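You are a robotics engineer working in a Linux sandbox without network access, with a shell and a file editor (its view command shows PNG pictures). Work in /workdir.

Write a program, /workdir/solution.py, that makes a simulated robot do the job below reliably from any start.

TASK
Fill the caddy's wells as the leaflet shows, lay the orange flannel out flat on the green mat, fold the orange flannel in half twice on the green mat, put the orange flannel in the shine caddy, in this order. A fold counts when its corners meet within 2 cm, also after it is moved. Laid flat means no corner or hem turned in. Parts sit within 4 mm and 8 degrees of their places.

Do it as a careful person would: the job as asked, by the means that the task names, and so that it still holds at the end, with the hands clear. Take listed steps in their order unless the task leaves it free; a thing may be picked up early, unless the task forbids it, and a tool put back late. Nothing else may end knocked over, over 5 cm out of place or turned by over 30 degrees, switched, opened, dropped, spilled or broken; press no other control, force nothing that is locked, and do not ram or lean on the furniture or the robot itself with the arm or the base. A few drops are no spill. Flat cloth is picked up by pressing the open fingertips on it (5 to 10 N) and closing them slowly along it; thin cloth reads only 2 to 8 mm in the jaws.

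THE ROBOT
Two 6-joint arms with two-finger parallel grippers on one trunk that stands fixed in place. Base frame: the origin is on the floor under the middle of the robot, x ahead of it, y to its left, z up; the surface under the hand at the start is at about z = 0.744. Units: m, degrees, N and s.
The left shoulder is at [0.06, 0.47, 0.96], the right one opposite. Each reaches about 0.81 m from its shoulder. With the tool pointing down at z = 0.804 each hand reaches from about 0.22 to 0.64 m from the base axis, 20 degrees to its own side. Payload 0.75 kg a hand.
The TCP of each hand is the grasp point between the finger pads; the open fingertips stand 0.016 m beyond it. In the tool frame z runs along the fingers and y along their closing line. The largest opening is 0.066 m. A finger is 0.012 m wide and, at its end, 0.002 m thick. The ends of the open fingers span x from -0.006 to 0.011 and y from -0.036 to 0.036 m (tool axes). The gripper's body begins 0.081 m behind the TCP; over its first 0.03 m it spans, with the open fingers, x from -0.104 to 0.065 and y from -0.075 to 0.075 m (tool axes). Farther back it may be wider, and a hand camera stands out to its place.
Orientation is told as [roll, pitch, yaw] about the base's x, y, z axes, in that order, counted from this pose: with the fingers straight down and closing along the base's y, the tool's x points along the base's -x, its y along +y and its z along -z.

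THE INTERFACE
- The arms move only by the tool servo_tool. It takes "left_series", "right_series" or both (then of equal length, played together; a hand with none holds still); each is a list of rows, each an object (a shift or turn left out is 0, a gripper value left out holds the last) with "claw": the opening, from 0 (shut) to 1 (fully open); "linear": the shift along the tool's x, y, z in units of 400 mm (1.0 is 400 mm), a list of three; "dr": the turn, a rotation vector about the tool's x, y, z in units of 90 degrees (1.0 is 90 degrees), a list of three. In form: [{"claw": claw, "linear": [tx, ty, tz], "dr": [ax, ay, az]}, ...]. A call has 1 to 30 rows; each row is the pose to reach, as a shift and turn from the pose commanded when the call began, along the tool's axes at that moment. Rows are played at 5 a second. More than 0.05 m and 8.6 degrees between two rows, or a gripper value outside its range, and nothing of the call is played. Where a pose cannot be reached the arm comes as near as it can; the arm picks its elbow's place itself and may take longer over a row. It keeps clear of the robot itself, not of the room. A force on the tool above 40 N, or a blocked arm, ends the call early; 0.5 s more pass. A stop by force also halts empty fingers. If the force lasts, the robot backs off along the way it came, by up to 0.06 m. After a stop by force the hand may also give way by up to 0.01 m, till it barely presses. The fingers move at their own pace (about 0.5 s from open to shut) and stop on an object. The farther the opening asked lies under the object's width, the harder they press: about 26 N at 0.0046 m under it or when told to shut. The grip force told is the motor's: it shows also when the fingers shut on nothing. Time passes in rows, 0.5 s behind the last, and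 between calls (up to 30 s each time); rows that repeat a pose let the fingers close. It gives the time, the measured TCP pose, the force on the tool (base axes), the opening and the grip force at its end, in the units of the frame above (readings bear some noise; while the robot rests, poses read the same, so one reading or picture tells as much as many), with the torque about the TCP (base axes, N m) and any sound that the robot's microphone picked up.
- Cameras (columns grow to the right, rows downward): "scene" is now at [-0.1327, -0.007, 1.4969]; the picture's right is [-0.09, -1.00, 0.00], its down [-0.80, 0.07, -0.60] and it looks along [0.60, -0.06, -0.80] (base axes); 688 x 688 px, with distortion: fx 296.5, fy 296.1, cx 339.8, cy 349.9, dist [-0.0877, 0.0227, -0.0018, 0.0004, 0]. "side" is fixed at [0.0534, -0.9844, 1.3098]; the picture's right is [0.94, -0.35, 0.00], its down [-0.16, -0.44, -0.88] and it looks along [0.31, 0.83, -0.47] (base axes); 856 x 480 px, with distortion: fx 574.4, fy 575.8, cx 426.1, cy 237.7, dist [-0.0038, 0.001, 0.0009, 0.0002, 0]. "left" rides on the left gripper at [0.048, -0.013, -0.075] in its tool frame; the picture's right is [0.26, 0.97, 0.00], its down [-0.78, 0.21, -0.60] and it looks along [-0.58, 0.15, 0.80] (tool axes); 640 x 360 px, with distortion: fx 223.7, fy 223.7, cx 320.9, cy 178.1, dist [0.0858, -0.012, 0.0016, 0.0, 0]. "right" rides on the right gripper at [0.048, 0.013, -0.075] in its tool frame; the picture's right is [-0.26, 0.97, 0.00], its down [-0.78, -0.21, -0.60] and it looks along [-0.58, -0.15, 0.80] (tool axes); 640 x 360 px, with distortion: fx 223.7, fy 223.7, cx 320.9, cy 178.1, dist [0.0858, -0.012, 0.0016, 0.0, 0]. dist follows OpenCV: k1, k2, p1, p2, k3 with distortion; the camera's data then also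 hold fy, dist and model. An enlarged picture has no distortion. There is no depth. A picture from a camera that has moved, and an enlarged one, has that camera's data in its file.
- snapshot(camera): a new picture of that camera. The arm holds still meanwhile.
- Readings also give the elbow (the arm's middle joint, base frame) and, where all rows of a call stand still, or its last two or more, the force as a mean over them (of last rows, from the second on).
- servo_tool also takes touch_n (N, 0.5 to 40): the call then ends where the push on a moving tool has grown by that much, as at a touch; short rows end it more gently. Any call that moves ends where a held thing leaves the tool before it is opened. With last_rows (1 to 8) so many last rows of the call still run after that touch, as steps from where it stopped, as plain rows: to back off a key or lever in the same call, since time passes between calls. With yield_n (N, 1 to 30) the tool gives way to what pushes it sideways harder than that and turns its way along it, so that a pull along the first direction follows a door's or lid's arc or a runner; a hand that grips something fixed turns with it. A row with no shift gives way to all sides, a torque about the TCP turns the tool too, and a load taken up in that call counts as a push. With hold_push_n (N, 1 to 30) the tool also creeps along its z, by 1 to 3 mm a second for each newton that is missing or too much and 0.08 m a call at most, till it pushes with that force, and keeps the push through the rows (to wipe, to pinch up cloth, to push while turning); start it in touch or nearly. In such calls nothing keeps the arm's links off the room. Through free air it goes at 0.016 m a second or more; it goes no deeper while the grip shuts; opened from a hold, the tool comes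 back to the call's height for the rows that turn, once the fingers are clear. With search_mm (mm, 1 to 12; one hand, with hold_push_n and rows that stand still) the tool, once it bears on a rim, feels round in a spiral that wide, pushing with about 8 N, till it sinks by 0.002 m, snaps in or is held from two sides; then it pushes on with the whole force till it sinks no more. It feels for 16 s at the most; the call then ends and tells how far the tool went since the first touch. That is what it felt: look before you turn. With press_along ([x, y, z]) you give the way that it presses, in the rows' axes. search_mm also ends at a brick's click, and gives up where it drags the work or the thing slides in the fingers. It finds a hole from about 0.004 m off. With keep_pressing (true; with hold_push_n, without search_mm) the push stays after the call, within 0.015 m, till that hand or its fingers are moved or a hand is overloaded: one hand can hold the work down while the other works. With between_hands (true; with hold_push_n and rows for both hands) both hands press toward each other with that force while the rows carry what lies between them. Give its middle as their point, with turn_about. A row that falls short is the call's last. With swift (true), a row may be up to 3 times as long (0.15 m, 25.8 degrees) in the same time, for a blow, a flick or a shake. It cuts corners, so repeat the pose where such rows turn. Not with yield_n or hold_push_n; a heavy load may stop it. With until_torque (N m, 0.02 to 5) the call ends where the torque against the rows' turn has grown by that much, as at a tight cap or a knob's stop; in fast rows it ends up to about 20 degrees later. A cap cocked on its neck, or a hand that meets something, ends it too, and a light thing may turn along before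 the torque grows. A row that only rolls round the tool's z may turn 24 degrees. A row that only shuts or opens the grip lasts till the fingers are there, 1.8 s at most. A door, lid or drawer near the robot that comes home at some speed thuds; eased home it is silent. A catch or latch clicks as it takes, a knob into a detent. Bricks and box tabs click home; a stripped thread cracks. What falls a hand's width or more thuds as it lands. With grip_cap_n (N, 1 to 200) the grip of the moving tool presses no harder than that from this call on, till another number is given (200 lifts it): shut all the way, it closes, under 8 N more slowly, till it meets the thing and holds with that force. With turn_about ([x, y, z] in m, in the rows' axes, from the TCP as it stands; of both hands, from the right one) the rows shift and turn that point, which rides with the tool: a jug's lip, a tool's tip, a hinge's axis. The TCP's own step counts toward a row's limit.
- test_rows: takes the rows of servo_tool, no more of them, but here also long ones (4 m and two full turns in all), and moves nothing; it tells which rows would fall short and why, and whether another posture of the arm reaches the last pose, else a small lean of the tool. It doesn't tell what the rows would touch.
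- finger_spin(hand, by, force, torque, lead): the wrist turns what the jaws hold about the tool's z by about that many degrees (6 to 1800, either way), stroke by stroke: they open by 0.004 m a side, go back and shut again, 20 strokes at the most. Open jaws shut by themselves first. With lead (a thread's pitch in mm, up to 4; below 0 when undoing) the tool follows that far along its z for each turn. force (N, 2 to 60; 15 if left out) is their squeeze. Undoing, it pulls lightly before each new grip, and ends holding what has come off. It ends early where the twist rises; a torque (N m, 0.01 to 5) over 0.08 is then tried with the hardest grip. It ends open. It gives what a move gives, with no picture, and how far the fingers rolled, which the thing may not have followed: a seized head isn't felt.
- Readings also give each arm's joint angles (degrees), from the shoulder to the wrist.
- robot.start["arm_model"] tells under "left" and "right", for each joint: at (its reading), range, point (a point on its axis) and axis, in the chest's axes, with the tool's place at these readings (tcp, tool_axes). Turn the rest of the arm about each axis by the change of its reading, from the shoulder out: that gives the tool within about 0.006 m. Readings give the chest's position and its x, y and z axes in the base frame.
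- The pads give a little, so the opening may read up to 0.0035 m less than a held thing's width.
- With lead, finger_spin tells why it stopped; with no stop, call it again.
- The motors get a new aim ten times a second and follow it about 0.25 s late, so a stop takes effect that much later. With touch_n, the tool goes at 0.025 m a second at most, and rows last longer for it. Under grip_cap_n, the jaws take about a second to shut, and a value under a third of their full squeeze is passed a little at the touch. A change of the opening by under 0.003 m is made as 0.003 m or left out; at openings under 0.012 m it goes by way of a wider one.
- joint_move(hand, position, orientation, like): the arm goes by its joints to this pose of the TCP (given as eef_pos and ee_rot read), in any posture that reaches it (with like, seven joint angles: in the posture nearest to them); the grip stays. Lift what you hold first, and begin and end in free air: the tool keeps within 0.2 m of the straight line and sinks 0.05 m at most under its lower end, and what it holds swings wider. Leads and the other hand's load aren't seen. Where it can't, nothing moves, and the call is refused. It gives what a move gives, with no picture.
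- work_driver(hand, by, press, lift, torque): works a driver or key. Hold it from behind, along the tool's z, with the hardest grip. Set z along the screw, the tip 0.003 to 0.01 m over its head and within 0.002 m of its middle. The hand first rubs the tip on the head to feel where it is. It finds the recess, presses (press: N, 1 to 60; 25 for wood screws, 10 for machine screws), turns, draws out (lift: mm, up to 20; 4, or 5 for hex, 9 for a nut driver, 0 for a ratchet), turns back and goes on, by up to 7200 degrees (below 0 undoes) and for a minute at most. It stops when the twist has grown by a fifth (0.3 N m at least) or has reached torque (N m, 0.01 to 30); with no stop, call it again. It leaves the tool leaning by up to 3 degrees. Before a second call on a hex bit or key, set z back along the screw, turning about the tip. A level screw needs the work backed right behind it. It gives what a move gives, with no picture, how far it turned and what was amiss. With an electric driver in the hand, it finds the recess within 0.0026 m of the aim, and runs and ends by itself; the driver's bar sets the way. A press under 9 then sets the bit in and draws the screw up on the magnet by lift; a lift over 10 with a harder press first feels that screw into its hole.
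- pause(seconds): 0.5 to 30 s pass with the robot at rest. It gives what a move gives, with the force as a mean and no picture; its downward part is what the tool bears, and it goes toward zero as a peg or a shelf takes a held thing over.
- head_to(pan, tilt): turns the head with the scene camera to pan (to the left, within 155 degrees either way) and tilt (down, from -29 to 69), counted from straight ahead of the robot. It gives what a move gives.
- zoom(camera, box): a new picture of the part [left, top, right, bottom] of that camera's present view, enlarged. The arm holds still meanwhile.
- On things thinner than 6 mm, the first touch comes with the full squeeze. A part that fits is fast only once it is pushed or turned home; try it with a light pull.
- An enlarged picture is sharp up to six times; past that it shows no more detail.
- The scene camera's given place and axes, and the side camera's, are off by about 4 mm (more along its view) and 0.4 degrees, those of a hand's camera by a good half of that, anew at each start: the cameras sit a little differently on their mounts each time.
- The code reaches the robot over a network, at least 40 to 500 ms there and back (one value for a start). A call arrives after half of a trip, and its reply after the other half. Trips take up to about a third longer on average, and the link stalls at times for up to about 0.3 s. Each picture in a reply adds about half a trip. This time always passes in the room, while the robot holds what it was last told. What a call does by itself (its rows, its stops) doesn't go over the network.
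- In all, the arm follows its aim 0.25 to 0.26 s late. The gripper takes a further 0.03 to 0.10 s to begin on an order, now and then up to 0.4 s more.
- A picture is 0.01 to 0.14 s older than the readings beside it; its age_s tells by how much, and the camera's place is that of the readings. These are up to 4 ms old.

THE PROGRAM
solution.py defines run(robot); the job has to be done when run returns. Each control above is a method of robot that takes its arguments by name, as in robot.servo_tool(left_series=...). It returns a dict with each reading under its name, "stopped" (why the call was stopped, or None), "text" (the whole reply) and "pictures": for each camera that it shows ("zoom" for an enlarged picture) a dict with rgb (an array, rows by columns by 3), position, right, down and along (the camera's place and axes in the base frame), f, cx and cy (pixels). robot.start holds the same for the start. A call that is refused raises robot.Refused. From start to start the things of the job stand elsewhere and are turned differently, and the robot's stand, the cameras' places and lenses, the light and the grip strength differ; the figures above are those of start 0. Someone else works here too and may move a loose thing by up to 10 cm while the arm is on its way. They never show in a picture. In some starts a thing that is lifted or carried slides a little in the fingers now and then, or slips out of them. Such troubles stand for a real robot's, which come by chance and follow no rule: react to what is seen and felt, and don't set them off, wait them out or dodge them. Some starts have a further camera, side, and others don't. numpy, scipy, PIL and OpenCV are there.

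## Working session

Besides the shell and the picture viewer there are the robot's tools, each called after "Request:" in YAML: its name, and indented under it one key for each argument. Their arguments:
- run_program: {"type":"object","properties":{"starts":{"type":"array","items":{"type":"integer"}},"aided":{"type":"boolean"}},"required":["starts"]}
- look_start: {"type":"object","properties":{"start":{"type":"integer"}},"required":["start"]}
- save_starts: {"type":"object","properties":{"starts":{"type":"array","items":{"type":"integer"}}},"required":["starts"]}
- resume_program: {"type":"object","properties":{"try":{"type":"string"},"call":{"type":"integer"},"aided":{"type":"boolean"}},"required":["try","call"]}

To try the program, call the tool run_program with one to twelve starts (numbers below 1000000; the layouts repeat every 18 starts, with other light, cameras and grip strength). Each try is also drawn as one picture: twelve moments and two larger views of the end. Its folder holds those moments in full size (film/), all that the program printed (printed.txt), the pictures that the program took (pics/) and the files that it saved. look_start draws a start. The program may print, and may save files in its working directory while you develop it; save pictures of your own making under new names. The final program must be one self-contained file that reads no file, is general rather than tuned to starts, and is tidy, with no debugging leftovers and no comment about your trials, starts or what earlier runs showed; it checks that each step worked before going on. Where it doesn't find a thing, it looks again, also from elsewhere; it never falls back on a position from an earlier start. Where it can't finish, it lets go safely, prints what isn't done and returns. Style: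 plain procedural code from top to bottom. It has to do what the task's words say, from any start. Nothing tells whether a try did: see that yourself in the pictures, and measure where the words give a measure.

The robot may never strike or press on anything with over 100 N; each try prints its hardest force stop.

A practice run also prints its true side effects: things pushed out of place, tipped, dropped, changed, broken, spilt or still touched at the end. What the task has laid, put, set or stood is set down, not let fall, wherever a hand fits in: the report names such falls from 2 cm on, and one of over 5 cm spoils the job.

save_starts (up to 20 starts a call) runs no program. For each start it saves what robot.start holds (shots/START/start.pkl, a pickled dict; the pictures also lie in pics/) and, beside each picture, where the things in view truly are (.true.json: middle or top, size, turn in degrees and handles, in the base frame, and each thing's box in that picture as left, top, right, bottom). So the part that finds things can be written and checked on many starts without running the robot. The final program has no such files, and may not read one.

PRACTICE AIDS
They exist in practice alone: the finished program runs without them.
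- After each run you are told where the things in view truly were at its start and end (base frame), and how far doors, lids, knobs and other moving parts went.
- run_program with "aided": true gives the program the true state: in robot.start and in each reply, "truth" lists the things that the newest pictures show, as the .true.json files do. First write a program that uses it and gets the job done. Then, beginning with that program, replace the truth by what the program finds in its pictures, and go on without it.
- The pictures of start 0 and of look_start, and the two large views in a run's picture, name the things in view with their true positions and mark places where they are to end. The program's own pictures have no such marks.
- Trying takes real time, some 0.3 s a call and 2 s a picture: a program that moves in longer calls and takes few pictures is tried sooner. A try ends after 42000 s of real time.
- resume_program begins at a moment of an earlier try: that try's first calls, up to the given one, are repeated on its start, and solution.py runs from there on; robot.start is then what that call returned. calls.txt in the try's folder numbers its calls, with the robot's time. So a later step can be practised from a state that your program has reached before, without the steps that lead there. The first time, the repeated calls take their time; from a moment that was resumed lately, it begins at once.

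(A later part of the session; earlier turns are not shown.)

```bash
cd /workdir && ls dev && wc -l dev/[0-9][0-9]_*.py && cat dev/build.sh && cat dev/10_*.py
```

```text
10_core.py
20_survey.py
25_hands.py
30_parts.py
35_flannel.py
40_cloth.py
50_flatten.py
60_fold.py
__pycache__
_cache.py
_dbl12.py
_flat12.py
_laid12.py
_state.py
_v.py
base0.py
both.sh
build.sh
cache.py
calls.py
cl.sh
corners.py
crops.py
dbg.py
dry.py
e1.py
e10.py
e11.py
e12.py
e13.py
e14.py
e15.py
e16.py
e17.py
e18.py
e19.py
e2.py
e20.py
e21.py
e22.py
e23.py
e24.py
e25.py
e26.py
e27.py
e28.py
e29.py
e3.py
e30.py
e31.py
e32.py
e33.py
e4.py
e5.py
e6.py
e7.py
e8.py
e9.py
ex.py
fl.sh
last.sh
lg.sh
load.py
mont.py
obs1.pkl
old_cloth.py
old_flatten.py
old_fold.py
old_fold2.py
old_fold3.py
old_fold4.py
old_fold5.py
old_fold6.py
old_parts.py
old_parts2.py
peeks.py
resume.py
seq.py
sh.sh
shape.py
sim.py
t1.py
t10.py
t11.py
t12.py
t13.py
t14.py
t15.py
t16.py
t17.py
t18.py
t19.py
t2.py
t20.py
t21.py
t22.py
t23.py
t24.py
t25.py
t26.py
t27.py
t28.py
t29.py
t3.py
t30.py
t31.py
t32.py
t33.py
t34.py
t4.py
t40.py
t41.py
t5.py
t6.py
t7.py
t8.py
t9.py
tips.py
util.py
  449 dev/10_core.py
  368 dev/20_survey.py
  122 dev/25_hands.py
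  434 dev/30_parts.py
  135 dev/35_flannel.py
  105 dev/40_cloth.py
  220 dev/50_flatten.py
   72 dev/60_fold.py
 1905 total
#!/bin/bash
# build.sh exp.py -> dev build with logging; build.sh -> final
cd /workdir
if [ -n "$1" ]; then cat dev/[1-8][0-9]_*.py dev/dbg.py "$@" > solution.py; else cat dev/[1-9][0-9]_*.py > solution.py; fi
python3 -m py_compile solution.py && wc -l solution.py; date
"""Fills the shine caddy, lays the flannel flat, folds it twice and puts it in the caddy."""
import itertools
import math

import cv2
import numpy as np
from scipy.ndimage import gaussian_filter1d, maximum_filter1d
from scipy.optimize import least_squares
from scipy.spatial.transform import Rotation

# ---------------------------------------------------------------- the robot

HANDS = ("left", "right")
SIDE = {"left": 1.0, "right": -1.0}
SHOULDER = {hand: np.array([0.06, 0.47 * SIDE[hand], 0.96]) for hand in HANDS}
UPPER_ARM, FOREARM, WRIST_TO_TCP = 0.3058, 0.300, 0.1997
TIP = 0.016  # the fingertips beyond the TCP
FULL_OPENING = 0.066
JOINT_LOW = np.radians([-170, -85, 14, -150, 12, -165])
JOINT_HIGH = np.radians([170, 79.5, 160, 150, 120, 165])
JOINT_FRICTION = np.array([0.0031, 0.0139, 0.0120, 0.0032, 0.0041, 0.0071])  # rad of command lost to friction
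JOINT_SOFTNESS = np.array([0.0, 0.029, 0.030, 0.045, 0.045, 0.056])  # rad of sag per unit of gravity load
JOINT_STIFFNESS = np.array([50.0, 300.0, 250.0, 12.0, 42.0, 12.0])  # N m for each rad
FINGERTIP = np.array([0.003, 0.0, TIP])  # midway between the ends of the fingers, in tool axes
PLATFORM_X, PLATFORM_Z = 0.18, 0.83  # front edge and top of the robot's stand
UP = np.array([0.0, 0.0, 1.0])
FINGERS_DOWN = np.diag([-1.0, 1.0, -1.0])

# What the program knows: the robot, its last readings, its calibration and the places of things.
state = {}


class Trouble(Exception):
    """A step could not be done."""


# ---------------------------------------------------------------- geometry

def unit(v):
    return v / max(np.linalg.norm(v), 1e-12)


def turn(vector):
    return Rotation.from_rotvec(vector).as_matrix()


def turn_between(start, end):
    """The rotation vector, in base axes, that takes one set of axes to another."""
    return Rotation.from_matrix(end @ start.T).as_rotvec()


def at_height(point, z):
    return np.array([point[0], point[1], z])


def heading(angle):
    return np.array([math.cos(angle), math.sin(angle), 0.0])


def bearing(vector):
    return math.atan2(vector[1], vector[0])


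def wrapped(angle, period=2 * math.pi):
    return (angle + period / 2) % period - period / 2


def from_frame(frame, points):
    """Base coordinates of points given in a level frame (x, y, yaw)."""
    return np.asarray(points, float) @ turn(UP * frame[2]).T + [frame[0], frame[1], 0.0]


def to_frame(frame, points):
    return (np.asarray(points, float) - [frame[0], frame[1], 0.0]) @ turn(UP * frame[2])


# ---------------------------------------------------------------- kinematics

def joints_of(hand, position, axes):
    """The six joint angles that give a TCP pose, with the elbow up."""
    reach = position - WRIST_TO_TCP * axes[:, 2] - SHOULDER[hand]
    out, length = unit(at_height(reach, 0.0)), np.linalg.norm(reach)
    across = np.array([-out[1], out[0], 0.0])
    cosine = (UPPER_ARM ** 2 + length ** 2 - FOREARM ** 2) / (2 * UPPER_ARM * length)
    rise = math.atan2(reach[2], reach @ out) + math.acos(min(cosine, 1.0))
    forearm = unit(reach - UPPER_ARM * (math.cos(rise) * out + math.sin(rise) * UP))
    hinge = unit(np.cross(forearm, axes[:, 2]))
    return np.array([
        bearing(out), math.pi / 2 - rise, rise - math.atan2(forearm[2], forearm @ out),
        math.atan2(np.cross(across, hinge) @ forearm, across @ hinge),
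        math.acos(np.clip(forearm @ axes[:, 2], -1, 1)),
        math.atan2(np.cross(hinge, axes[:, 1]) @ axes[:, 2], hinge @ axes[:, 1])])


def arm_shape(hand, q):
    """Elbow, wrist, wrist hinge axis and tool axes for six joint angles."""
    out = heading(q[0])
    across = np.array([-out[1], out[0], 0.0])
    elbow = SHOULDER[hand] + UPPER_ARM * (math.sin(q[1]) * out + math.cos(q[1]) * UP)
    forearm = math.sin(q[1] + q[2]) * out + math.cos(q[1] + q[2]) * UP
    hinge = math.cos(q[3]) * across + math.sin(q[3]) * np.cross(forearm, across)
    z = math.cos(q[4]) * forearm + math.sin(q[4]) * np.cross(hinge, forearm)
    y = math.cos(q[5]) * hinge + math.sin(q[5]) * np.cross(z, hinge)
    return elbow, elbow + FOREARM * forearm, hinge, np.array([np.cross(y, z), y, z]).T


def pose_of(hand, q):
    _, wrist, _, axes = arm_shape(hand, q)
    return wrist + WRIST_TO_TCP * axes[:, 2], axes


def gravity_load(hand, q):
    """The pull of the arm's weight on each joint, as a lever length."""
    elbow, wrist, hinge, axes = arm_shape(hand, q)
    tcp = wrist + WRIST_TO_TCP * axes[:, 2]
    out, shoulder = heading(q[0]), SHOULDER[hand]
    hand_moment = np.cross(tcp - wrist - 0.04 * axes[:, 0], -UP)
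    return np.array([0.0, (elbow + tcp - 2 * shoulder) @ out, (0.7 * wrist + 0.3 * tcp - elbow) @ out,
                     hand_moment @ unit(wrist - elbow), hand_moment @ hinge, hand_moment @ axes[:, 2]])


def joint_error(hand, q, errors):
    """How far the joints truly stand beyond their readings."""
    load = gravity_load(hand, q)
    return errors[:6] + errors[6:12] * load + errors[12:18] * np.tanh(load / 0.01)


def true_pose(hand, q, errors):
    position, axes = pose_of(hand, q + joint_error(hand, q, errors))
    return position + errors[18:21] + axes @ errors[21:24], axes


def readings_for(hand, position, axes):
    """The joint readings at which the tool truly has this pose."""
    errors = state["errors"][hand]
    q = joints_of(hand, position - errors[18:21] - axes @ errors[21:24], axes)
    return q - joint_error(hand, q - errors[:6], errors)


def within_reach(hand, position, axes):
    q = readings_for(hand, position, axes)
    return bool(np.all(q > JOINT_LOW) and np.all(q < JOINT_HIGH))


def tool_axes(facing, lean=np.zeros(3)):
    """Fingers down with the camera looking along a bearing, then the tips swung toward lean (rad)."""
    return turn(np.cross(lean, UP)) @ turn(UP * facing) @ FINGERS_DOWN


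def attitude(axes):
    """The facing and the lean of these tool axes."""
    lean = math.acos(min(-axes[2, 2], 1.0)) * unit(at_height(axes[:, 2], 0.0))
    return bearing(turn(np.cross(UP, lean)) @ -axes[:, 0]), lean


def outward(hand, position):
    return unit(at_height(position - SHOULDER[hand], 0.0))


# ---------------------------------------------------------------- moving

def command(name, **arguments):
    reply = getattr(state["robot"], name)(**arguments)
    if "left_eef_pos" in reply:
        state["readings"] = reply
    return reply


def read_pose(hand):
    readings = state["readings"]
    axes = Rotation.from_euler("xyz", readings[hand + "_ee_rot"], degrees=True).as_matrix() @ FINGERS_DOWN
    return np.array(readings[hand + "_eef_pos"]), axes


def read_joints(hand):
    return joints_of(hand, *read_pose(hand))


def hand_pose(hand):
    """Where the tool truly is."""
    return true_pose(hand, read_joints(hand), state["errors"][hand])


def opening(hand):
    return state["readings"][hand + "_grip_width"]


def give(hand, q):
    """How far each joint gives way for each newton that pushes the fingertips up."""
    heights = [(position + axes @ FINGERTIP)[2] for position, axes in (pose_of(hand, q + step) for step in 1e-5 * np.eye(7, 6))]
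    return (np.array(heights[:6]) - heights[6]) / 1e-5 / JOINT_STIFFNESS


def motor_aim(hand, q, going):
    """The pose to command so that the soft joints, going this way, come to rest at readings q."""
    aim = q - JOINT_SOFTNESS * gravity_load(hand, q) + JOINT_FRICTION * going + state["trim"][hand]
    return pose_of(hand, aim - state["push"][hand] * give(hand, q) if state["push"][hand] else aim)


def play(aims, claws=None, **options):
    """Plays lists of commanded poses, for one hand or both, in one call."""
    series = {}
    for hand, poses in aims.items():
        origin, frame = state["aim"][hand]
        rows = [{"linear": (frame.T @ (position - origin) / 0.4).tolist(),
                 "dr": (frame.T @ turn_between(frame, axes) / (math.pi / 2)).tolist()} for position, axes in poses]
        for row, claw in zip(rows, (claws or {}).get(hand, [])):
            row["claw"] = float(np.clip(claw, 0.0, 1.0))
        series[hand + "_series"] = rows
    reply = command("servo_tool", **series, **options)
    for hand, poses in aims.items():
        state["aim"][hand] = poses[-1]
        if reply["stopped"] or hand + " hand out of reach" in reply["text"]:
            take_stock(hand)
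    return reply


def take_stock(hand):
    """Takes the pose that the readings tell as the goal, after a call that ended at a place of its own."""
    state["goal"][hand] = hand_pose(hand)
    state["going"][hand] = np.zeros(6)
    state["aim"][hand] = motor_aim(hand, read_joints(hand), 0.0)


def blend(hand, start, end, share, swing):
    """A pose between two others: on the straight line, or swinging round the shoulder.

    The wrist rolls the way that its range allows, which is not always the shorter one."""
    first, last = start[0] - SHOULDER[hand], end[0] - SHOULDER[hand]
    angle = wrapped(bearing(last) - bearing(first))
    (facing, lean), (end_facing, end_lean) = attitude(start[1]), attitude(end[1])
    roll = wrapped(end_facing - bearing(last)) - wrapped(facing - bearing(first))
    swung, whole = turn(UP * angle * share * swing), turn(-UP * angle * swing)
    return (SHOULDER[hand] + swung @ (first + share * (whole @ last - first)),
            tool_axes(facing + share * (angle + roll), swung @ (lean + share * (whole @ end_lean - lean))))


def follow(paths, step=0.03, swing=False, jaws=None, widths=None, **options):
    """Takes the hands together through lists of true poses, at most step metres a row.

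    With jaws, their opening changes evenly to that width on the way; widths gives an opening for each row."""
    aims = {hand: [] for hand in paths}
    for leg in range(len(next(iter(paths.values())))):
        ends = {hand: (state["goal"][hand], path[leg]) for hand, path in paths.items()}
        count = 1
        for hand, (start, end) in ends.items():
            middle = blend(hand, start, end, 0.5, swing)
            for a, b in ((start, middle), (middle, end)):
                count = max(count, math.ceil(2 * np.linalg.norm(b[0] - a[0]) / step - 1e-6),
                            math.ceil(2 * np.linalg.norm(turn_between(a[1], b[1])) / 0.11))
        for hand, (start, end) in ends.items():
            last = readings_for(hand, *start)
            for row in range(1, count + 1):
                q = readings_for(hand, *blend(hand, start, end, row / count, swing))
                state["going"][hand] = np.clip(state["going"][hand] + (q - last) / 0.002, -1, 1)
                aims[hand].append(motor_aim(hand, q, state["going"][hand]))
                last = q
            state["goal"][hand] = end
    aims = short_rows(aims)
    rows = len(next(iter(aims.values())))
    claws = {} if jaws is None else {hand: claw_ramp(hand, jaws, rows) for hand in aims}
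    if widths is not None:
        claws = {hand: np.r_[widths, [widths[-1]] * rows][:rows] / FULL_OPENING for hand in aims}
    for first in range(0, rows, 30):
        reply = play({hand: poses[first:first + 30] for hand, poses in aims.items()},
                     {hand: ramp[first:first + 30] for hand, ramp in claws.items()}, **options)
        if reply["stopped"]:
            break
    return reply


def claw_ramp(hand, width, rows):
    return np.linspace(opening(hand), width, rows + 1)[1:] / FULL_OPENING


def short_rows(aims):
    """Splits the rows that would be too long to be played."""
    split = {hand: [] for hand in aims}
    for row in range(len(next(iter(aims.values())))):
        ends = {hand: (poses[row - 1] if row else state["aim"][hand], poses[row]) for hand, poses in aims.items()}
        count = math.ceil(max(max(np.linalg.norm(b[0] - a[0]) / 0.049, np.linalg.norm(turn_between(a[1], b[1])) / 0.147,
                                  1.0) for a, b in ends.values()))
        for hand, (start, end) in ends.items():
            split[hand] += [blend(hand, start, end, (k + 1) / count, False) for k in range(count)]
    return split


def move(hand, position, axes=None, **options):
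    return follow({hand: [(position, state["goal"][hand][1] if axes is None else axes)]}, **options)


def settle(hands, tolerance=0.001, tries=4):
    """Nudges the joints until the hands rest at their goals."""
    for _ in range(tries):
        aims = {}
        for hand in hands:
            if np.linalg.norm(hand_pose(hand)[0] - state["goal"][hand][0]) > tolerance:
                wanted = readings_for(hand, *state["goal"][hand])
                miss = wanted - read_joints(hand)
                miss[np.abs(miss) < 0.0006] = 0.0
                reverse = miss * state["going"][hand] < 0
                state["trim"][hand] = np.clip(state["trim"][hand] + np.where(reverse, 0.5, 1.0) * miss, -0.04, 0.04)
                state["going"][hand] = np.where(miss != 0, np.sign(miss) * np.where(reverse, 0.7, 1.0),
                                                state["going"][hand])
                aims[hand] = [motor_aim(hand, wanted, state["going"][hand])]
        if not aims:
            break
        play(short_rows(aims))


def set_jaws(widths, rows=1, **options):
    """Opens or closes the jaws of some hands to the given widths, over so many rows."""
    claws = {hand: claw_ramp(hand, width, rows) for hand, width in widths.items()}
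    return play({hand: [state["aim"][hand]] * rows for hand in widths}, claws, **options)


def reset_aim(hand):
    """Commands the present goal outright, so that the commanded pose is known again. Only in free air."""
    state["trim"][hand] = np.zeros(6)
    position, axes = motor_aim(hand, readings_for(hand, *state["goal"][hand]), state["going"][hand])
    angles = Rotation.from_matrix(axes @ FINGERS_DOWN).as_euler("xyz", degrees=True)
    try:
        command("joint_move", hand=hand, position=position.tolist(), orientation=angles.tolist(),
                like=state["readings"][hand + "_joint angles"])
        state["aim"][hand] = (position, axes)
    except state["robot"].Refused:
        take_stock(hand)


def park(hands):
    """Lifts the hands and swings them aside, out of the scene camera's view of the bench."""
    paths = {}
    for hand in hands:
        position, axes = state["goal"][hand]
        out = outward(hand, position)
        span = min((position - SHOULDER[hand]) @ out, 0.4)
        facing = math.radians(35) * SIDE[hand]
        rest = at_height(SHOULDER[hand] + 0.27 * heading(facing), 1.06)
        if np.linalg.norm(position - rest) > 0.08:
            paths[hand] = [(at_height(SHOULDER[hand] + span * out, 1.0), tool_axes(bearing(out))),
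                           (rest, tool_axes(facing))]
    if paths:
        follow(paths, step=0.04, swing=True)


# ---------------------------------------------------------------- cameras

def camera_axes(view):
    return np.array([view["right"], view["down"], view["along"]]).T


def placed(view, position, axes):
    return dict(view, position=position, right=axes[:, 0], down=axes[:, 1], along=axes[:, 2])


def project(view, points):
    local = (np.asarray(points, float) - view["position"]) @ camera_axes(view)
    depth = np.maximum(local[..., 2], 1e-3)
    x, y = np.clip(local[..., 0] / depth, -2, 2), np.clip(local[..., 1] / depth, -2, 2)
    k1, k2, p1, p2, k3 = view.get("dist", np.zeros(5))
    r2 = x * x + y * y
    scale = 1 + r2 * (k1 + r2 * (k2 + r2 * k3))
    u = x * scale + 2 * p1 * x * y + p2 * (r2 + 2 * x * x)
    v = y * scale + p1 * (r2 + 2 * y * y) + 2 * p2 * x * y
    return np.stack([view["f"] * u + view["cx"], view.get("fy", view["f"]) * v + view["cy"]], -1)


def sight_lines(view, pixels):
    matrix = np.array([[view["f"], 0, view["cx"]], [0, view.get("fy", view["f"]), view["cy"]], [0, 0, 1]])
    flat = cv2.undistortPoints(np.array(pixels, float).reshape(-1, 1, 2), matrix,
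                               np.array(view.get("dist", np.zeros(5)), float))[:, 0]
    return np.c_[flat, np.ones(len(flat))] @ camera_axes(view).T


def on_level(view, pixels, z):
    """Where the lines of sight through pixels meet a level plane."""
    lines = sight_lines(view, pixels)
    return view["position"] + lines * ((z - view["position"][2]) / lines[:, 2])[:, None]


def sample(image, pixels):
    """Values of a picture at pixels; zero outside it."""
    shape = pixels.shape[:-1]
    flat = pixels.reshape(-1, 2).astype(np.float32)
    grid = np.resize(flat, (-(-max(len(flat), 1) // 1024), 1024, 2))
    values = cv2.remap(image, grid, None, cv2.INTER_LINEAR)
    return values.reshape((-1,) + image.shape[2:])[:len(flat)].reshape(shape + image.shape[2:])


def level_grid(low, high, cell, z):
    xs, ys = np.meshgrid(np.arange(low[0], high[0], cell), np.arange(low[1], high[1], cell), indexing="ij")
    return np.stack([xs, ys, np.full_like(xs, z)], -1)


def corrected_scene(view, errors):
    return placed(view, view["position"] + errors[:3], turn(errors[3:6]) @ camera_axes(view))


def scene_view():
    view = command("snapshot", camera="scene")["pictures"]["scene"]
    state["lens"] = view
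    return corrected_scene(view, state["scene errors"])


def scene_zoom(points):
    """An enlarged picture from the scene camera that holds these points."""
    pixels = project(corrected_scene(state["lens"], state["scene errors"]), points)
    size = np.array(state["lens"]["rgb"].shape[1::-1], float)
    half = min(max(np.ptp(pixels, axis=0).max() / 2, size[0] / 12), size.min() / 2)
    middle = np.clip((pixels.min(0) + pixels.max(0)) / 2, half, size - half)
    view = command("zoom", camera="scene", box=np.r_[middle - half, middle + half].tolist())["pictures"]["zoom"]
    return corrected_scene(view, state["scene errors"])


def corrected_hand(view, errors):
    position, axes = true_pose(view["hand"], view["joints"], errors)
    mount, mount_axes = state["mount"][view["hand"]]
    mount, mount_axes = mount + errors[24:27], turn(errors[27:30]) @ mount_axes
    return dict(placed(view, position + axes @ mount, axes @ mount_axes), mount=(mount, mount_axes),
                tool=(position, axes))


def in_tool_frame(view):
    return placed(view, *view["mount"])


def hand_view(hand, box=None):
    """A picture from a hand's camera, or an enlarged part of it."""
    if box is None:
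        view = command("snapshot", camera=hand)["pictures"][hand]
    else:
        view = command("zoom", camera=hand, box=[float(v) for v in box])["pictures"]["zoom"]
    mount, mount_axes = state["mount"][hand]
    axes = Rotation.from_matrix(camera_axes(view) @ mount_axes.T).as_matrix()
    view = dict(view, hand=hand, opening=opening(hand), joints=joints_of(hand, view["position"] - axes @ mount, axes))
    return corrected_hand(view, state["errors"][hand])


def begin(robot):
    state.update(robot=robot, readings=robot.start, lens=robot.start["pictures"]["scene"], goal={}, going={}, aim={},
                 mount={}, errors={hand: np.zeros(30) for hand in HANDS}, trim={hand: np.zeros(6) for hand in HANDS})
    state["scene errors"], state["push"] = np.zeros(6), {hand: 0.0 for hand in HANDS}
    for hand in HANDS:
        view, (position, axes) = robot.start["pictures"][hand], read_pose(hand)
        state["mount"][hand] = (axes.T @ (view["position"] - position),
                                Rotation.from_matrix(axes.T @ camera_axes(view)).as_matrix())
        take_stock(hand)
        reset_aim(hand)
```

```bash
cd /workdir && cat dev/25_hands.py dev/35_flannel.py dev/40_cloth.py
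```

```text
# ---------------------------------------------------------------- placing the fingertips

# Points that enclose the gripper's body, the housing on its front and the camera on its back, in tool axes.
HAND_HULL = np.array([[x, y, z] for x in (-0.035, 0.035) for y in (-0.075, 0.075) for z in (-0.075, -0.15)]
                     + [[x, y, z] for x, z in ((-0.104, -0.081), (-0.13, -0.11), (-0.11, -0.15), (0.068, -0.06))
                        for y in (-0.028, 0.028)])


def tips_at(point, axes):
    return point - axes @ FINGERTIP, axes


def tips_of(hand):
    position, axes = hand_pose(hand)
    return position + axes @ FINGERTIP


def shifted(pose, shift):
    return pose[0] + shift, pose[1]


def level(vector):
    return unit(at_height(vector, 0.0))


def other(hand):
    return HANDS[hand == "left"]


def surface_at(points):
    """The points on the bench, the mat or the caddy under or over these."""
    points = np.array(points, float)
    in_caddy = to_frame(state["caddy"], points)[..., :2]
    on_mat = np.all(np.abs(to_frame(state["mat"], points)[..., :2]) < MAT_HALF + 0.01, -1)
    points[..., 2] = np.where(np.all(np.abs(in_caddy) < CADDY_HALF, -1),
                              np.where(in_caddy[..., 0] < DECK_BACK, DECK_Z, TRAY_Z), np.where(on_mat, MAT_Z, BENCH_Z))
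    return points


def is_free(hand, position, axes, width=0.05):
    """Whether a pose is within reach, with a little to spare, and clear of bench, robot's stand and leaflet."""
    if not within_reach(hand, position + 0.012 * outward(hand, position) - 0.01 * UP, axes):
        return False
    fingers = [[x * (0.008 + 0.3 * rise), y * (width / 2 + 0.004 + 0.55 * rise), TIP - rise]
               for rise in np.arange(0.036, 0.08, 0.006) for x in (1, -1) for y in (1, -1)]
    shape = np.r_[HAND_HULL, fingers]
    aim = motor_aim(hand, readings_for(hand, position, axes), 0.0)
    hull = position + shape @ axes.T
    both = np.r_[hull, aim[0] + shape @ aim[1].T]
    beyond = to_frame(state["mat"], hull)[:, 0] - MAT_HALF - 0.5 * (hull[:, 2] - BENCH_Z)
    return bool(hull[:, 2].min() > MAT_Z + 0.006 and not np.any((both[:, 0] < PLATFORM_X) & (both[:, 2] < PLATFORM_Z + 0.005))
                and not np.any((beyond > 0) & (hull[:, 2] < 1.03) & (hull[:, 1] < state["mat"][1] + 0.13)))


def leaning(hand, point, facing, toward, leans, tilt=np.zeros(3)):
    """The first free pose with the fingertips at a point, among those that lean toward a direction by these degrees."""
    for lean in leans:
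        pose = tips_at(point, tool_axes(facing, np.radians(lean * toward + tilt)))
        if is_free(hand, *pose):
            return pose
    return None


def carrying(hand, point, facing, tilt=np.zeros(3), least=0):
    """A free pose with the fingertips at a point, or as near it as there is one, leaning no more than it must."""
    home = at_height(SHOULDER[hand] + 0.35 * heading(-0.7 * SIDE[hand]), max(point[2], 0.9))
    for share in np.linspace(0, 1, 41):
        place = point + share * (home - point)
        pose = (leaning(hand, place, facing, outward(hand, place), range(least, 75, 2), tilt)
                or leaning(hand, place, facing, -heading(0), range(3, 31, 3), tilt))
        if pose is not None:
            return pose
    raise Trouble("a place is out of reach")


def apart(poses):
    """Whether the two hands are clear of each other in these poses."""
    hulls = [poses[hand][0] + HAND_HULL @ poses[hand][1].T for hand in HANDS]
    ways = np.array([heading(angle) + slope * UP for angle in np.arange(0, 6.3, 0.1) for slope in (-0.4, -0.2, 0, 0.2, 0.4)]).T
    return bool(np.any((hulls[0] @ ways).min(0) > (hulls[1] @ ways).max(0)))


def go(poses, shift=np.zeros(3), **options):
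    return follow({hand: [shifted(pose, shift)] for hand, pose in poses.items()}, **options)


def goals(hands):
    return {hand: state["goal"][hand] for hand in hands}


def approach(poses, height=0.07):
    """Brings hands from where they are to a height over their poses, keeping well above the bench."""
    paths = {}
    for hand, pose in poses.items():
        above = shifted(pose, height * UP)
        on_way = blend(hand, state["goal"][hand], above, 0.6, True)
        paths[hand] = [(at_height(on_way[0], max(on_way[0][2], 0.93)), on_way[1]), above]
    follow(paths, step=0.045, swing=True)


def push_down(hands, push):
    """The options of a call in which the hands press straight down."""
    down = np.zeros(3)
    for hand in hands:
        high, low = (pose_of(hand, readings_for(hand, *shifted(state["goal"][hand], z * UP))) for z in (0.0, -0.01))
        down += unit(low[0] - high[0]) @ state["aim"][hand][1]
    return {"hold_push_n": push, "press_along": unit(down).tolist()}


def pitched(facing, pitch):
    return tool_axes(facing, pitch * heading(facing))


def facing_of(hand):
    return attitude(state["goal"][hand][1])[0]


def held_point(hand):
    position, axes = state["goal"][hand]
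    return position + axes @ FINGERTIP


# ---------------------------------------------------------------- seeing the flannel

FLANNEL = 0.27  # the length of its sides
FIRST_STRIPE = 0.06  # how far from a corner the first red stripe crosses each hem
CLOTH_Z = 0.745
CELL = 0.001


def map_flannel(view, low, high, cell=CELL):
    """Maps of the flannel from above, or None. Its warmth is about 1.3 where it faces the camera, less on folds."""
    grid = level_grid(low, high, cell, CLOTH_Z)
    red, green, blue = np.moveaxis(sample(log_colours(view, 0.6), project(view, grid)), -1, 0)
    warmth = np.where(red > 0, red - blue - state["bench"][0] + state["bench"][2], 0)
    over_caddy = np.all(np.abs(to_frame(state["caddy"], grid)[..., :2] - [0.008, -0.008]) < CADDY_HALF + 0.012 + cell, -1)
    cores = patches(opened(warmth > 0.9, 3), 0.0004 / cell ** 2)
    near = cv2.distanceTransform(np.uint8(~np.any(cores, 0)), cv2.DIST_L2, 3) * cell < 0.012 if cores else False
    found = patches(near & (warmth > np.where(over_caddy, 0.9, 0.4)), 0.008 / cell ** 2)
    if not found:
        return None
    redness = red - green - 0.39 * warmth
    return {"grid": grid, "warmth": warmth, "stripes": redness - np.median(redness[found[0]]), "mask": filled(found[0])}


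def outline_of(flannel):
    """The outline as evenly spaced points, anticlockwise from above."""
    rows = max(cv2.findContours(flannel["mask"].astype(np.uint8), cv2.RETR_EXTERNAL, cv2.CHAIN_APPROX_NONE)[0], key=len)
    points = gaussian_filter1d(flannel["grid"][rows[:, 0, 1], rows[:, 0, 0]], 0.8, axis=0, mode="wrap")
    if cv2.contourArea(points[:, :2].astype(np.float32), True) < 0:
        points = points[::-1]
    points = np.r_[points, points[:1]]
    run = np.r_[0, np.cumsum(np.linalg.norm(np.diff(points, axis=0), axis=1))]
    return np.stack([np.interp(np.arange(0, run[-1], CELL), run, points[:, k]) for k in range(3)], -1)


def mapped(flannel, name, points):
    """Values of one of the flannel's maps at points."""
    cells = (np.asarray(points) - flannel["grid"][0, 0])[..., 1::-1] / CELL
    return sample(flannel[name].astype(np.float32), cells)


def fit_line(points):
    """The middle and direction of points along a line, and how far they stray from it."""
    middle = points.mean(0)
    _, spreads, directions = np.linalg.svd(points - middle, full_matrices=False)
    return middle, directions[0] * np.sign(directions[0] @ (points[-1] - points[0])), spreads[1] / len(points) ** 0.5


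def first_stripe(flannel, leg, side):
    """How far along a stretch of the outline the first stripe meets it."""
    inward = side * np.cross(UP, leg[8:] - leg[:-8]) / (8 * CELL)
    redness = np.mean([mapped(flannel, "stripes", leg[4:-4] + inset * inward) for inset in (0.003, 0.005, 0.007)], 0)
    hits = np.flatnonzero((redness > 0.07) & (redness == maximum_filter1d(redness, 9)))
    return (hits[0] + 4) * CELL if len(hits) else math.inf


def stripe_depths(flannel, start, end):
    """How far to the left of a line a stripe runs along it, near its start, its middle and its end."""
    depths = np.arange(0.018, 0.095, CELL)
    lines = start + np.linspace(0.04, 0.96, 60)[:, None, None] * (end - start) + depths[:, None] * np.cross(UP, unit(end - start))
    redness = np.median(mapped(flannel, "stripes", lines).reshape(3, 20, -1), 1)
    return depths[gaussian_filter1d(redness, 1.5, axis=1).argmax(1)]


def find_tips(flannel):
    """The points where the outline juts out, each with its two legs and how much it looks like a flat corner."""
    outline = flannel["outline"]
    bends = sum(np.arctan2(np.cross(outline - np.roll(outline, span, 0), np.roll(outline, -span, 0) - outline)[:, 2],
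                           ((outline - np.roll(outline, span, 0)) * (np.roll(outline, -span, 0) - outline)).sum(1))
                for span in (4, 10, 20)) / 3
    tips = []
    for index in np.flatnonzero((bends == maximum_filter1d(bends, 41, mode="wrap")) & (bends > 0.5)):
        around = np.roll(outline, -index, 0)
        legs = [around[:85], np.r_[around[:1], around[:-85:-1]]]
        lines = [fit_line(leg[3:40]) for leg in legs]
        inward = unit(np.cross(UP, lines[0][1] - lines[1][1]))
        angle = math.acos(np.clip(lines[0][1] @ lines[1][1], -1, 1))
        fan = np.array([around[0] + reach * turn(UP * angle * share) @ inward
                        for reach in np.arange(0.008, 0.04, 0.003) for share in np.linspace(-0.3, 0.3, 7)])
        marks = {"angle": angle, "stray": max(line[2] for line in lines), "spread": mapped(flannel, "warmth", fan).std(),
                 "first": first_stripe(flannel, legs[0], 1), "second": first_stripe(flannel, legs[1], -1)}
        stripes = np.mean([1 / (1 + ((marks[k] - FIRST_STRIPE) / 0.012) ** 2) if marks[k] < 1 else 0.25
                           for k in ("first", "second")])
        shape = 1 / (1 + (((angle - math.pi / 2) / 0.3) ** 2 + (marks["stray"] / 0.001) ** 2
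                          + (marks["spread"] / 0.08) ** 2) / 4)
        half = np.clip(angle, 1.4, 2.0) / 2
        tips.append({"point": around[0], "inward": inward, "legs": [turn(UP * sign * half) @ inward for sign in (-1, 1)],
                     "corner": stripes ** 2 * (0.5 + 0.5 * shape) * 0.8 + 0.2 * shape, "marks": marks})
    return tips


def fit_box(outline):
    """The corners where the four straight sides of an outline meet: far left, near left, near right, far right."""
    yaw = wrapped(math.radians(cv2.minAreaRect(outline[:, :2].astype(np.float32))[2]), math.pi / 2)
    local = to_frame((0, 0, yaw), outline)
    low, high = local.min(0), local.max(0)
    sides = []
    for axis, bound in ((0, high), (1, high), (0, low), (1, low)):
        share = (local[:, 1 - axis] - low[1 - axis]) / (high - low)[1 - axis]
        side = outline[(np.abs(local[:, axis] - bound[axis]) < 0.4 * (high - low)[axis]) & (np.abs(share - 0.5) < 0.36)]
        if len(side) < 10:
            return from_frame((0, 0, yaw), [[high[0], high[1], CLOTH_Z], [low[0], high[1], CLOTH_Z],
                                            [low[0], low[1], CLOTH_Z], [high[0], low[1], CLOTH_Z]])
        dx, dy, x, y = cv2.fitLine(side[:, :2].astype(np.float32) / CELL, cv2.DIST_HUBER, 0, 0.01, 0.01).ravel()
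        sides.append(np.cross([x * CELL, y * CELL, 1.0], [dx, dy, 0.0]))
    meets = np.cross(sides, np.roll(sides, -1, 0))
    return np.c_[meets[:, :2] / meets[:, 2:], [CLOTH_Z] * 4]


def describe(flannel):
    flannel["outline"] = outline_of(flannel)
    flannel["middle"] = flannel["grid"][flannel["mask"]].mean(0)
    flannel["area"] = flannel["mask"].sum() * CELL ** 2
    flannel["tips"] = find_tips(flannel)
    flannel["box"] = box = fit_box(flannel["outline"])
    flannel["sides"] = np.linalg.norm(box - np.roll(box, 1, 0), axis=1)
    flannel["gaps"] = np.linalg.norm(flannel["outline"] - box[:, None], axis=2).min(1)
    return flannel


def look_at_flannel():
    """Finds the flannel in a wide view and maps it from an enlarged one. The hands must be out of the way."""
    for attempt in range(3):
        view = scene_view()
        state["bench"] = bench_seen(view)
        rough = map_flannel(view, BENCH_LOW, BENCH_HIGH, 0.003)
        if rough is not None:
            points = rough["grid"][rough["mask"]]
            low, high = points.min(0) - 0.025, points.max(0) + 0.025
            flannel = map_flannel(scene_zoom(corners_of(np.r_[(low + high)[:2] / 2, 0], (high - low) / 2, CLOTH_Z)),
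                                  low, high)
            if flannel is not None:
                return describe(flannel)
    raise Trouble("the flannel was not found")


# ---------------------------------------------------------------- handling cloth


def pressing(hand, point, facing, pitch=0, tilt=np.zeros(3)):
    """A free pose with both fingertips on the surface at a point, pitched about as asked, or None."""
    for lean in sorted(range(-44, 45, 2), key=lambda lean: abs(lean - pitch)):
        heel = 0.0035 + 0.003 * abs(math.sin(math.radians(lean)))
        pose = leaning(hand, surface_at(point) + heel * UP, facing, heading(facing), [lean], tilt)
        if pose is not None:
            return pose
    return None


def thickness(hand):
    """What the shut jaws hold, with what their squeeze takes away."""
    return opening(hand) + 0.000022 * state["readings"][hand + "_finger_force"]


def holding(hands):
    return all(opening(hand) > 0.001 for hand in hands)


def bear_down(hands, push):
    """Has the motors press the fingertips straight down with a force, where they stand."""
    aims = {}
    for hand in hands:
        q, first = readings_for(hand, *state["goal"][hand]), state["aim"][hand]
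        state["push"][hand], state["going"][hand] = push, np.array([0.0, push > 0, 0.0, 0.0, 0.0, 0.0])
        aims[hand] = [blend(hand, first, motor_aim(hand, q, state["going"][hand]), share, False) for share in (0.25, 0.5, 0.75, 1.0)]
    play(aims)


def slide_jaws(shifts, width):
    """Brings the pressing jaws slowly to a width, while each hand moves by its shift. Near their end they shut at once."""
    first, starts = max(opening(hand) for hand in shifts), goals(shifts)
    for _ in range(4):
        now = max(opening(hand) for hand in shifts)
        widths = np.linspace(now, width, math.ceil(abs(width - now) / 0.0045 + 1e-6) + 1)[1:]
        widths = np.repeat(np.r_[widths[:-1][widths[:-1] > 0.012], width], 2)
        shares = (np.convolve(np.r_[now, widths], [0.5, 0.5], "valid") - first) / (width - first)
        if not follow({hand: [shifted(starts[hand], shift * share) for share in shares] for hand, shift in shifts.items()},
                      widths=widths)["stopped"]:
            break
        for hand, shift in shifts.items():
            state["aim"][hand] = read_pose(hand)
            state["goal"][hand] = shifted(starts[hand], shift * (opening(hand) - first) / (width - first))
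        bear_down(shifts, max(state["push"].values()))
    set_jaws({hand: width for hand in shifts})


def rise(hands, shift):
    """Lifts the hands off the surface that they pressed on."""
    bear_down(hands, 0.0)
    go(goals(hands), shift, step=0.012)


def press(poses, push):
    """Sets the fingertips down exactly, from just above, and presses."""
    go(poses, 0.004 * UP, step=0.007)
    settle(poses, 0.0008, 3)
    go(poses, step=0.004)
    bear_down(poses, push)


def pinch(poses, shifts, width, push=8.0, doubled=(), lift=0.02 * UP):
    """From above their poses, presses the open fingertips on the cloth, closes them along it and lifts a little.

    Each hand moves by its shift as the jaws gather the cloth. One that stays empty tries again, more firmly."""
    empty = poses
    for more in (0.0, 3.0):
        go(empty, 0.025 * UP, step=0.02, jaws=width)
        press(empty, push + more)
        peek(empty, "push")
        slide_jaws({hand: shifts[hand] for hand in empty}, 0.0)
        peek(empty, "shut")
        rise(empty, lift)
        peek(empty, "up")
        empty = {hand: pose for hand, pose in empty.items() if thickness(hand) < (0.0035 if hand in doubled else 0.0017)}
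        if not empty:
            return True
    return False


def unpinch(poses, shifts, width, push):
    """Puts pinched ridges down and smooths them out by opening the jaws along the cloth."""
    press(poses, push)
    peek(poses, "down")
    slide_jaws(shifts, width)
    peek(poses, "opened")
    rise(poses, 0.04 * UP)


def drag(points, facings, shift, push=5.0):
    """Presses shut fingertips on the cloth at points and slides it along."""
    poses, ends = ({hand: pressing(hand, point + share * shift, facings[hand]) for hand, point in points.items()} for share in (0, 1))
    if None in [*poses.values(), *ends.values()]:
        return False
    approach(poses)
    go(poses, 0.02 * UP, step=0.02, jaws=0.0)
    press(poses, push)
    go(ends, step=0.008)
    rise(points, 0.06 * UP)
    return True
```

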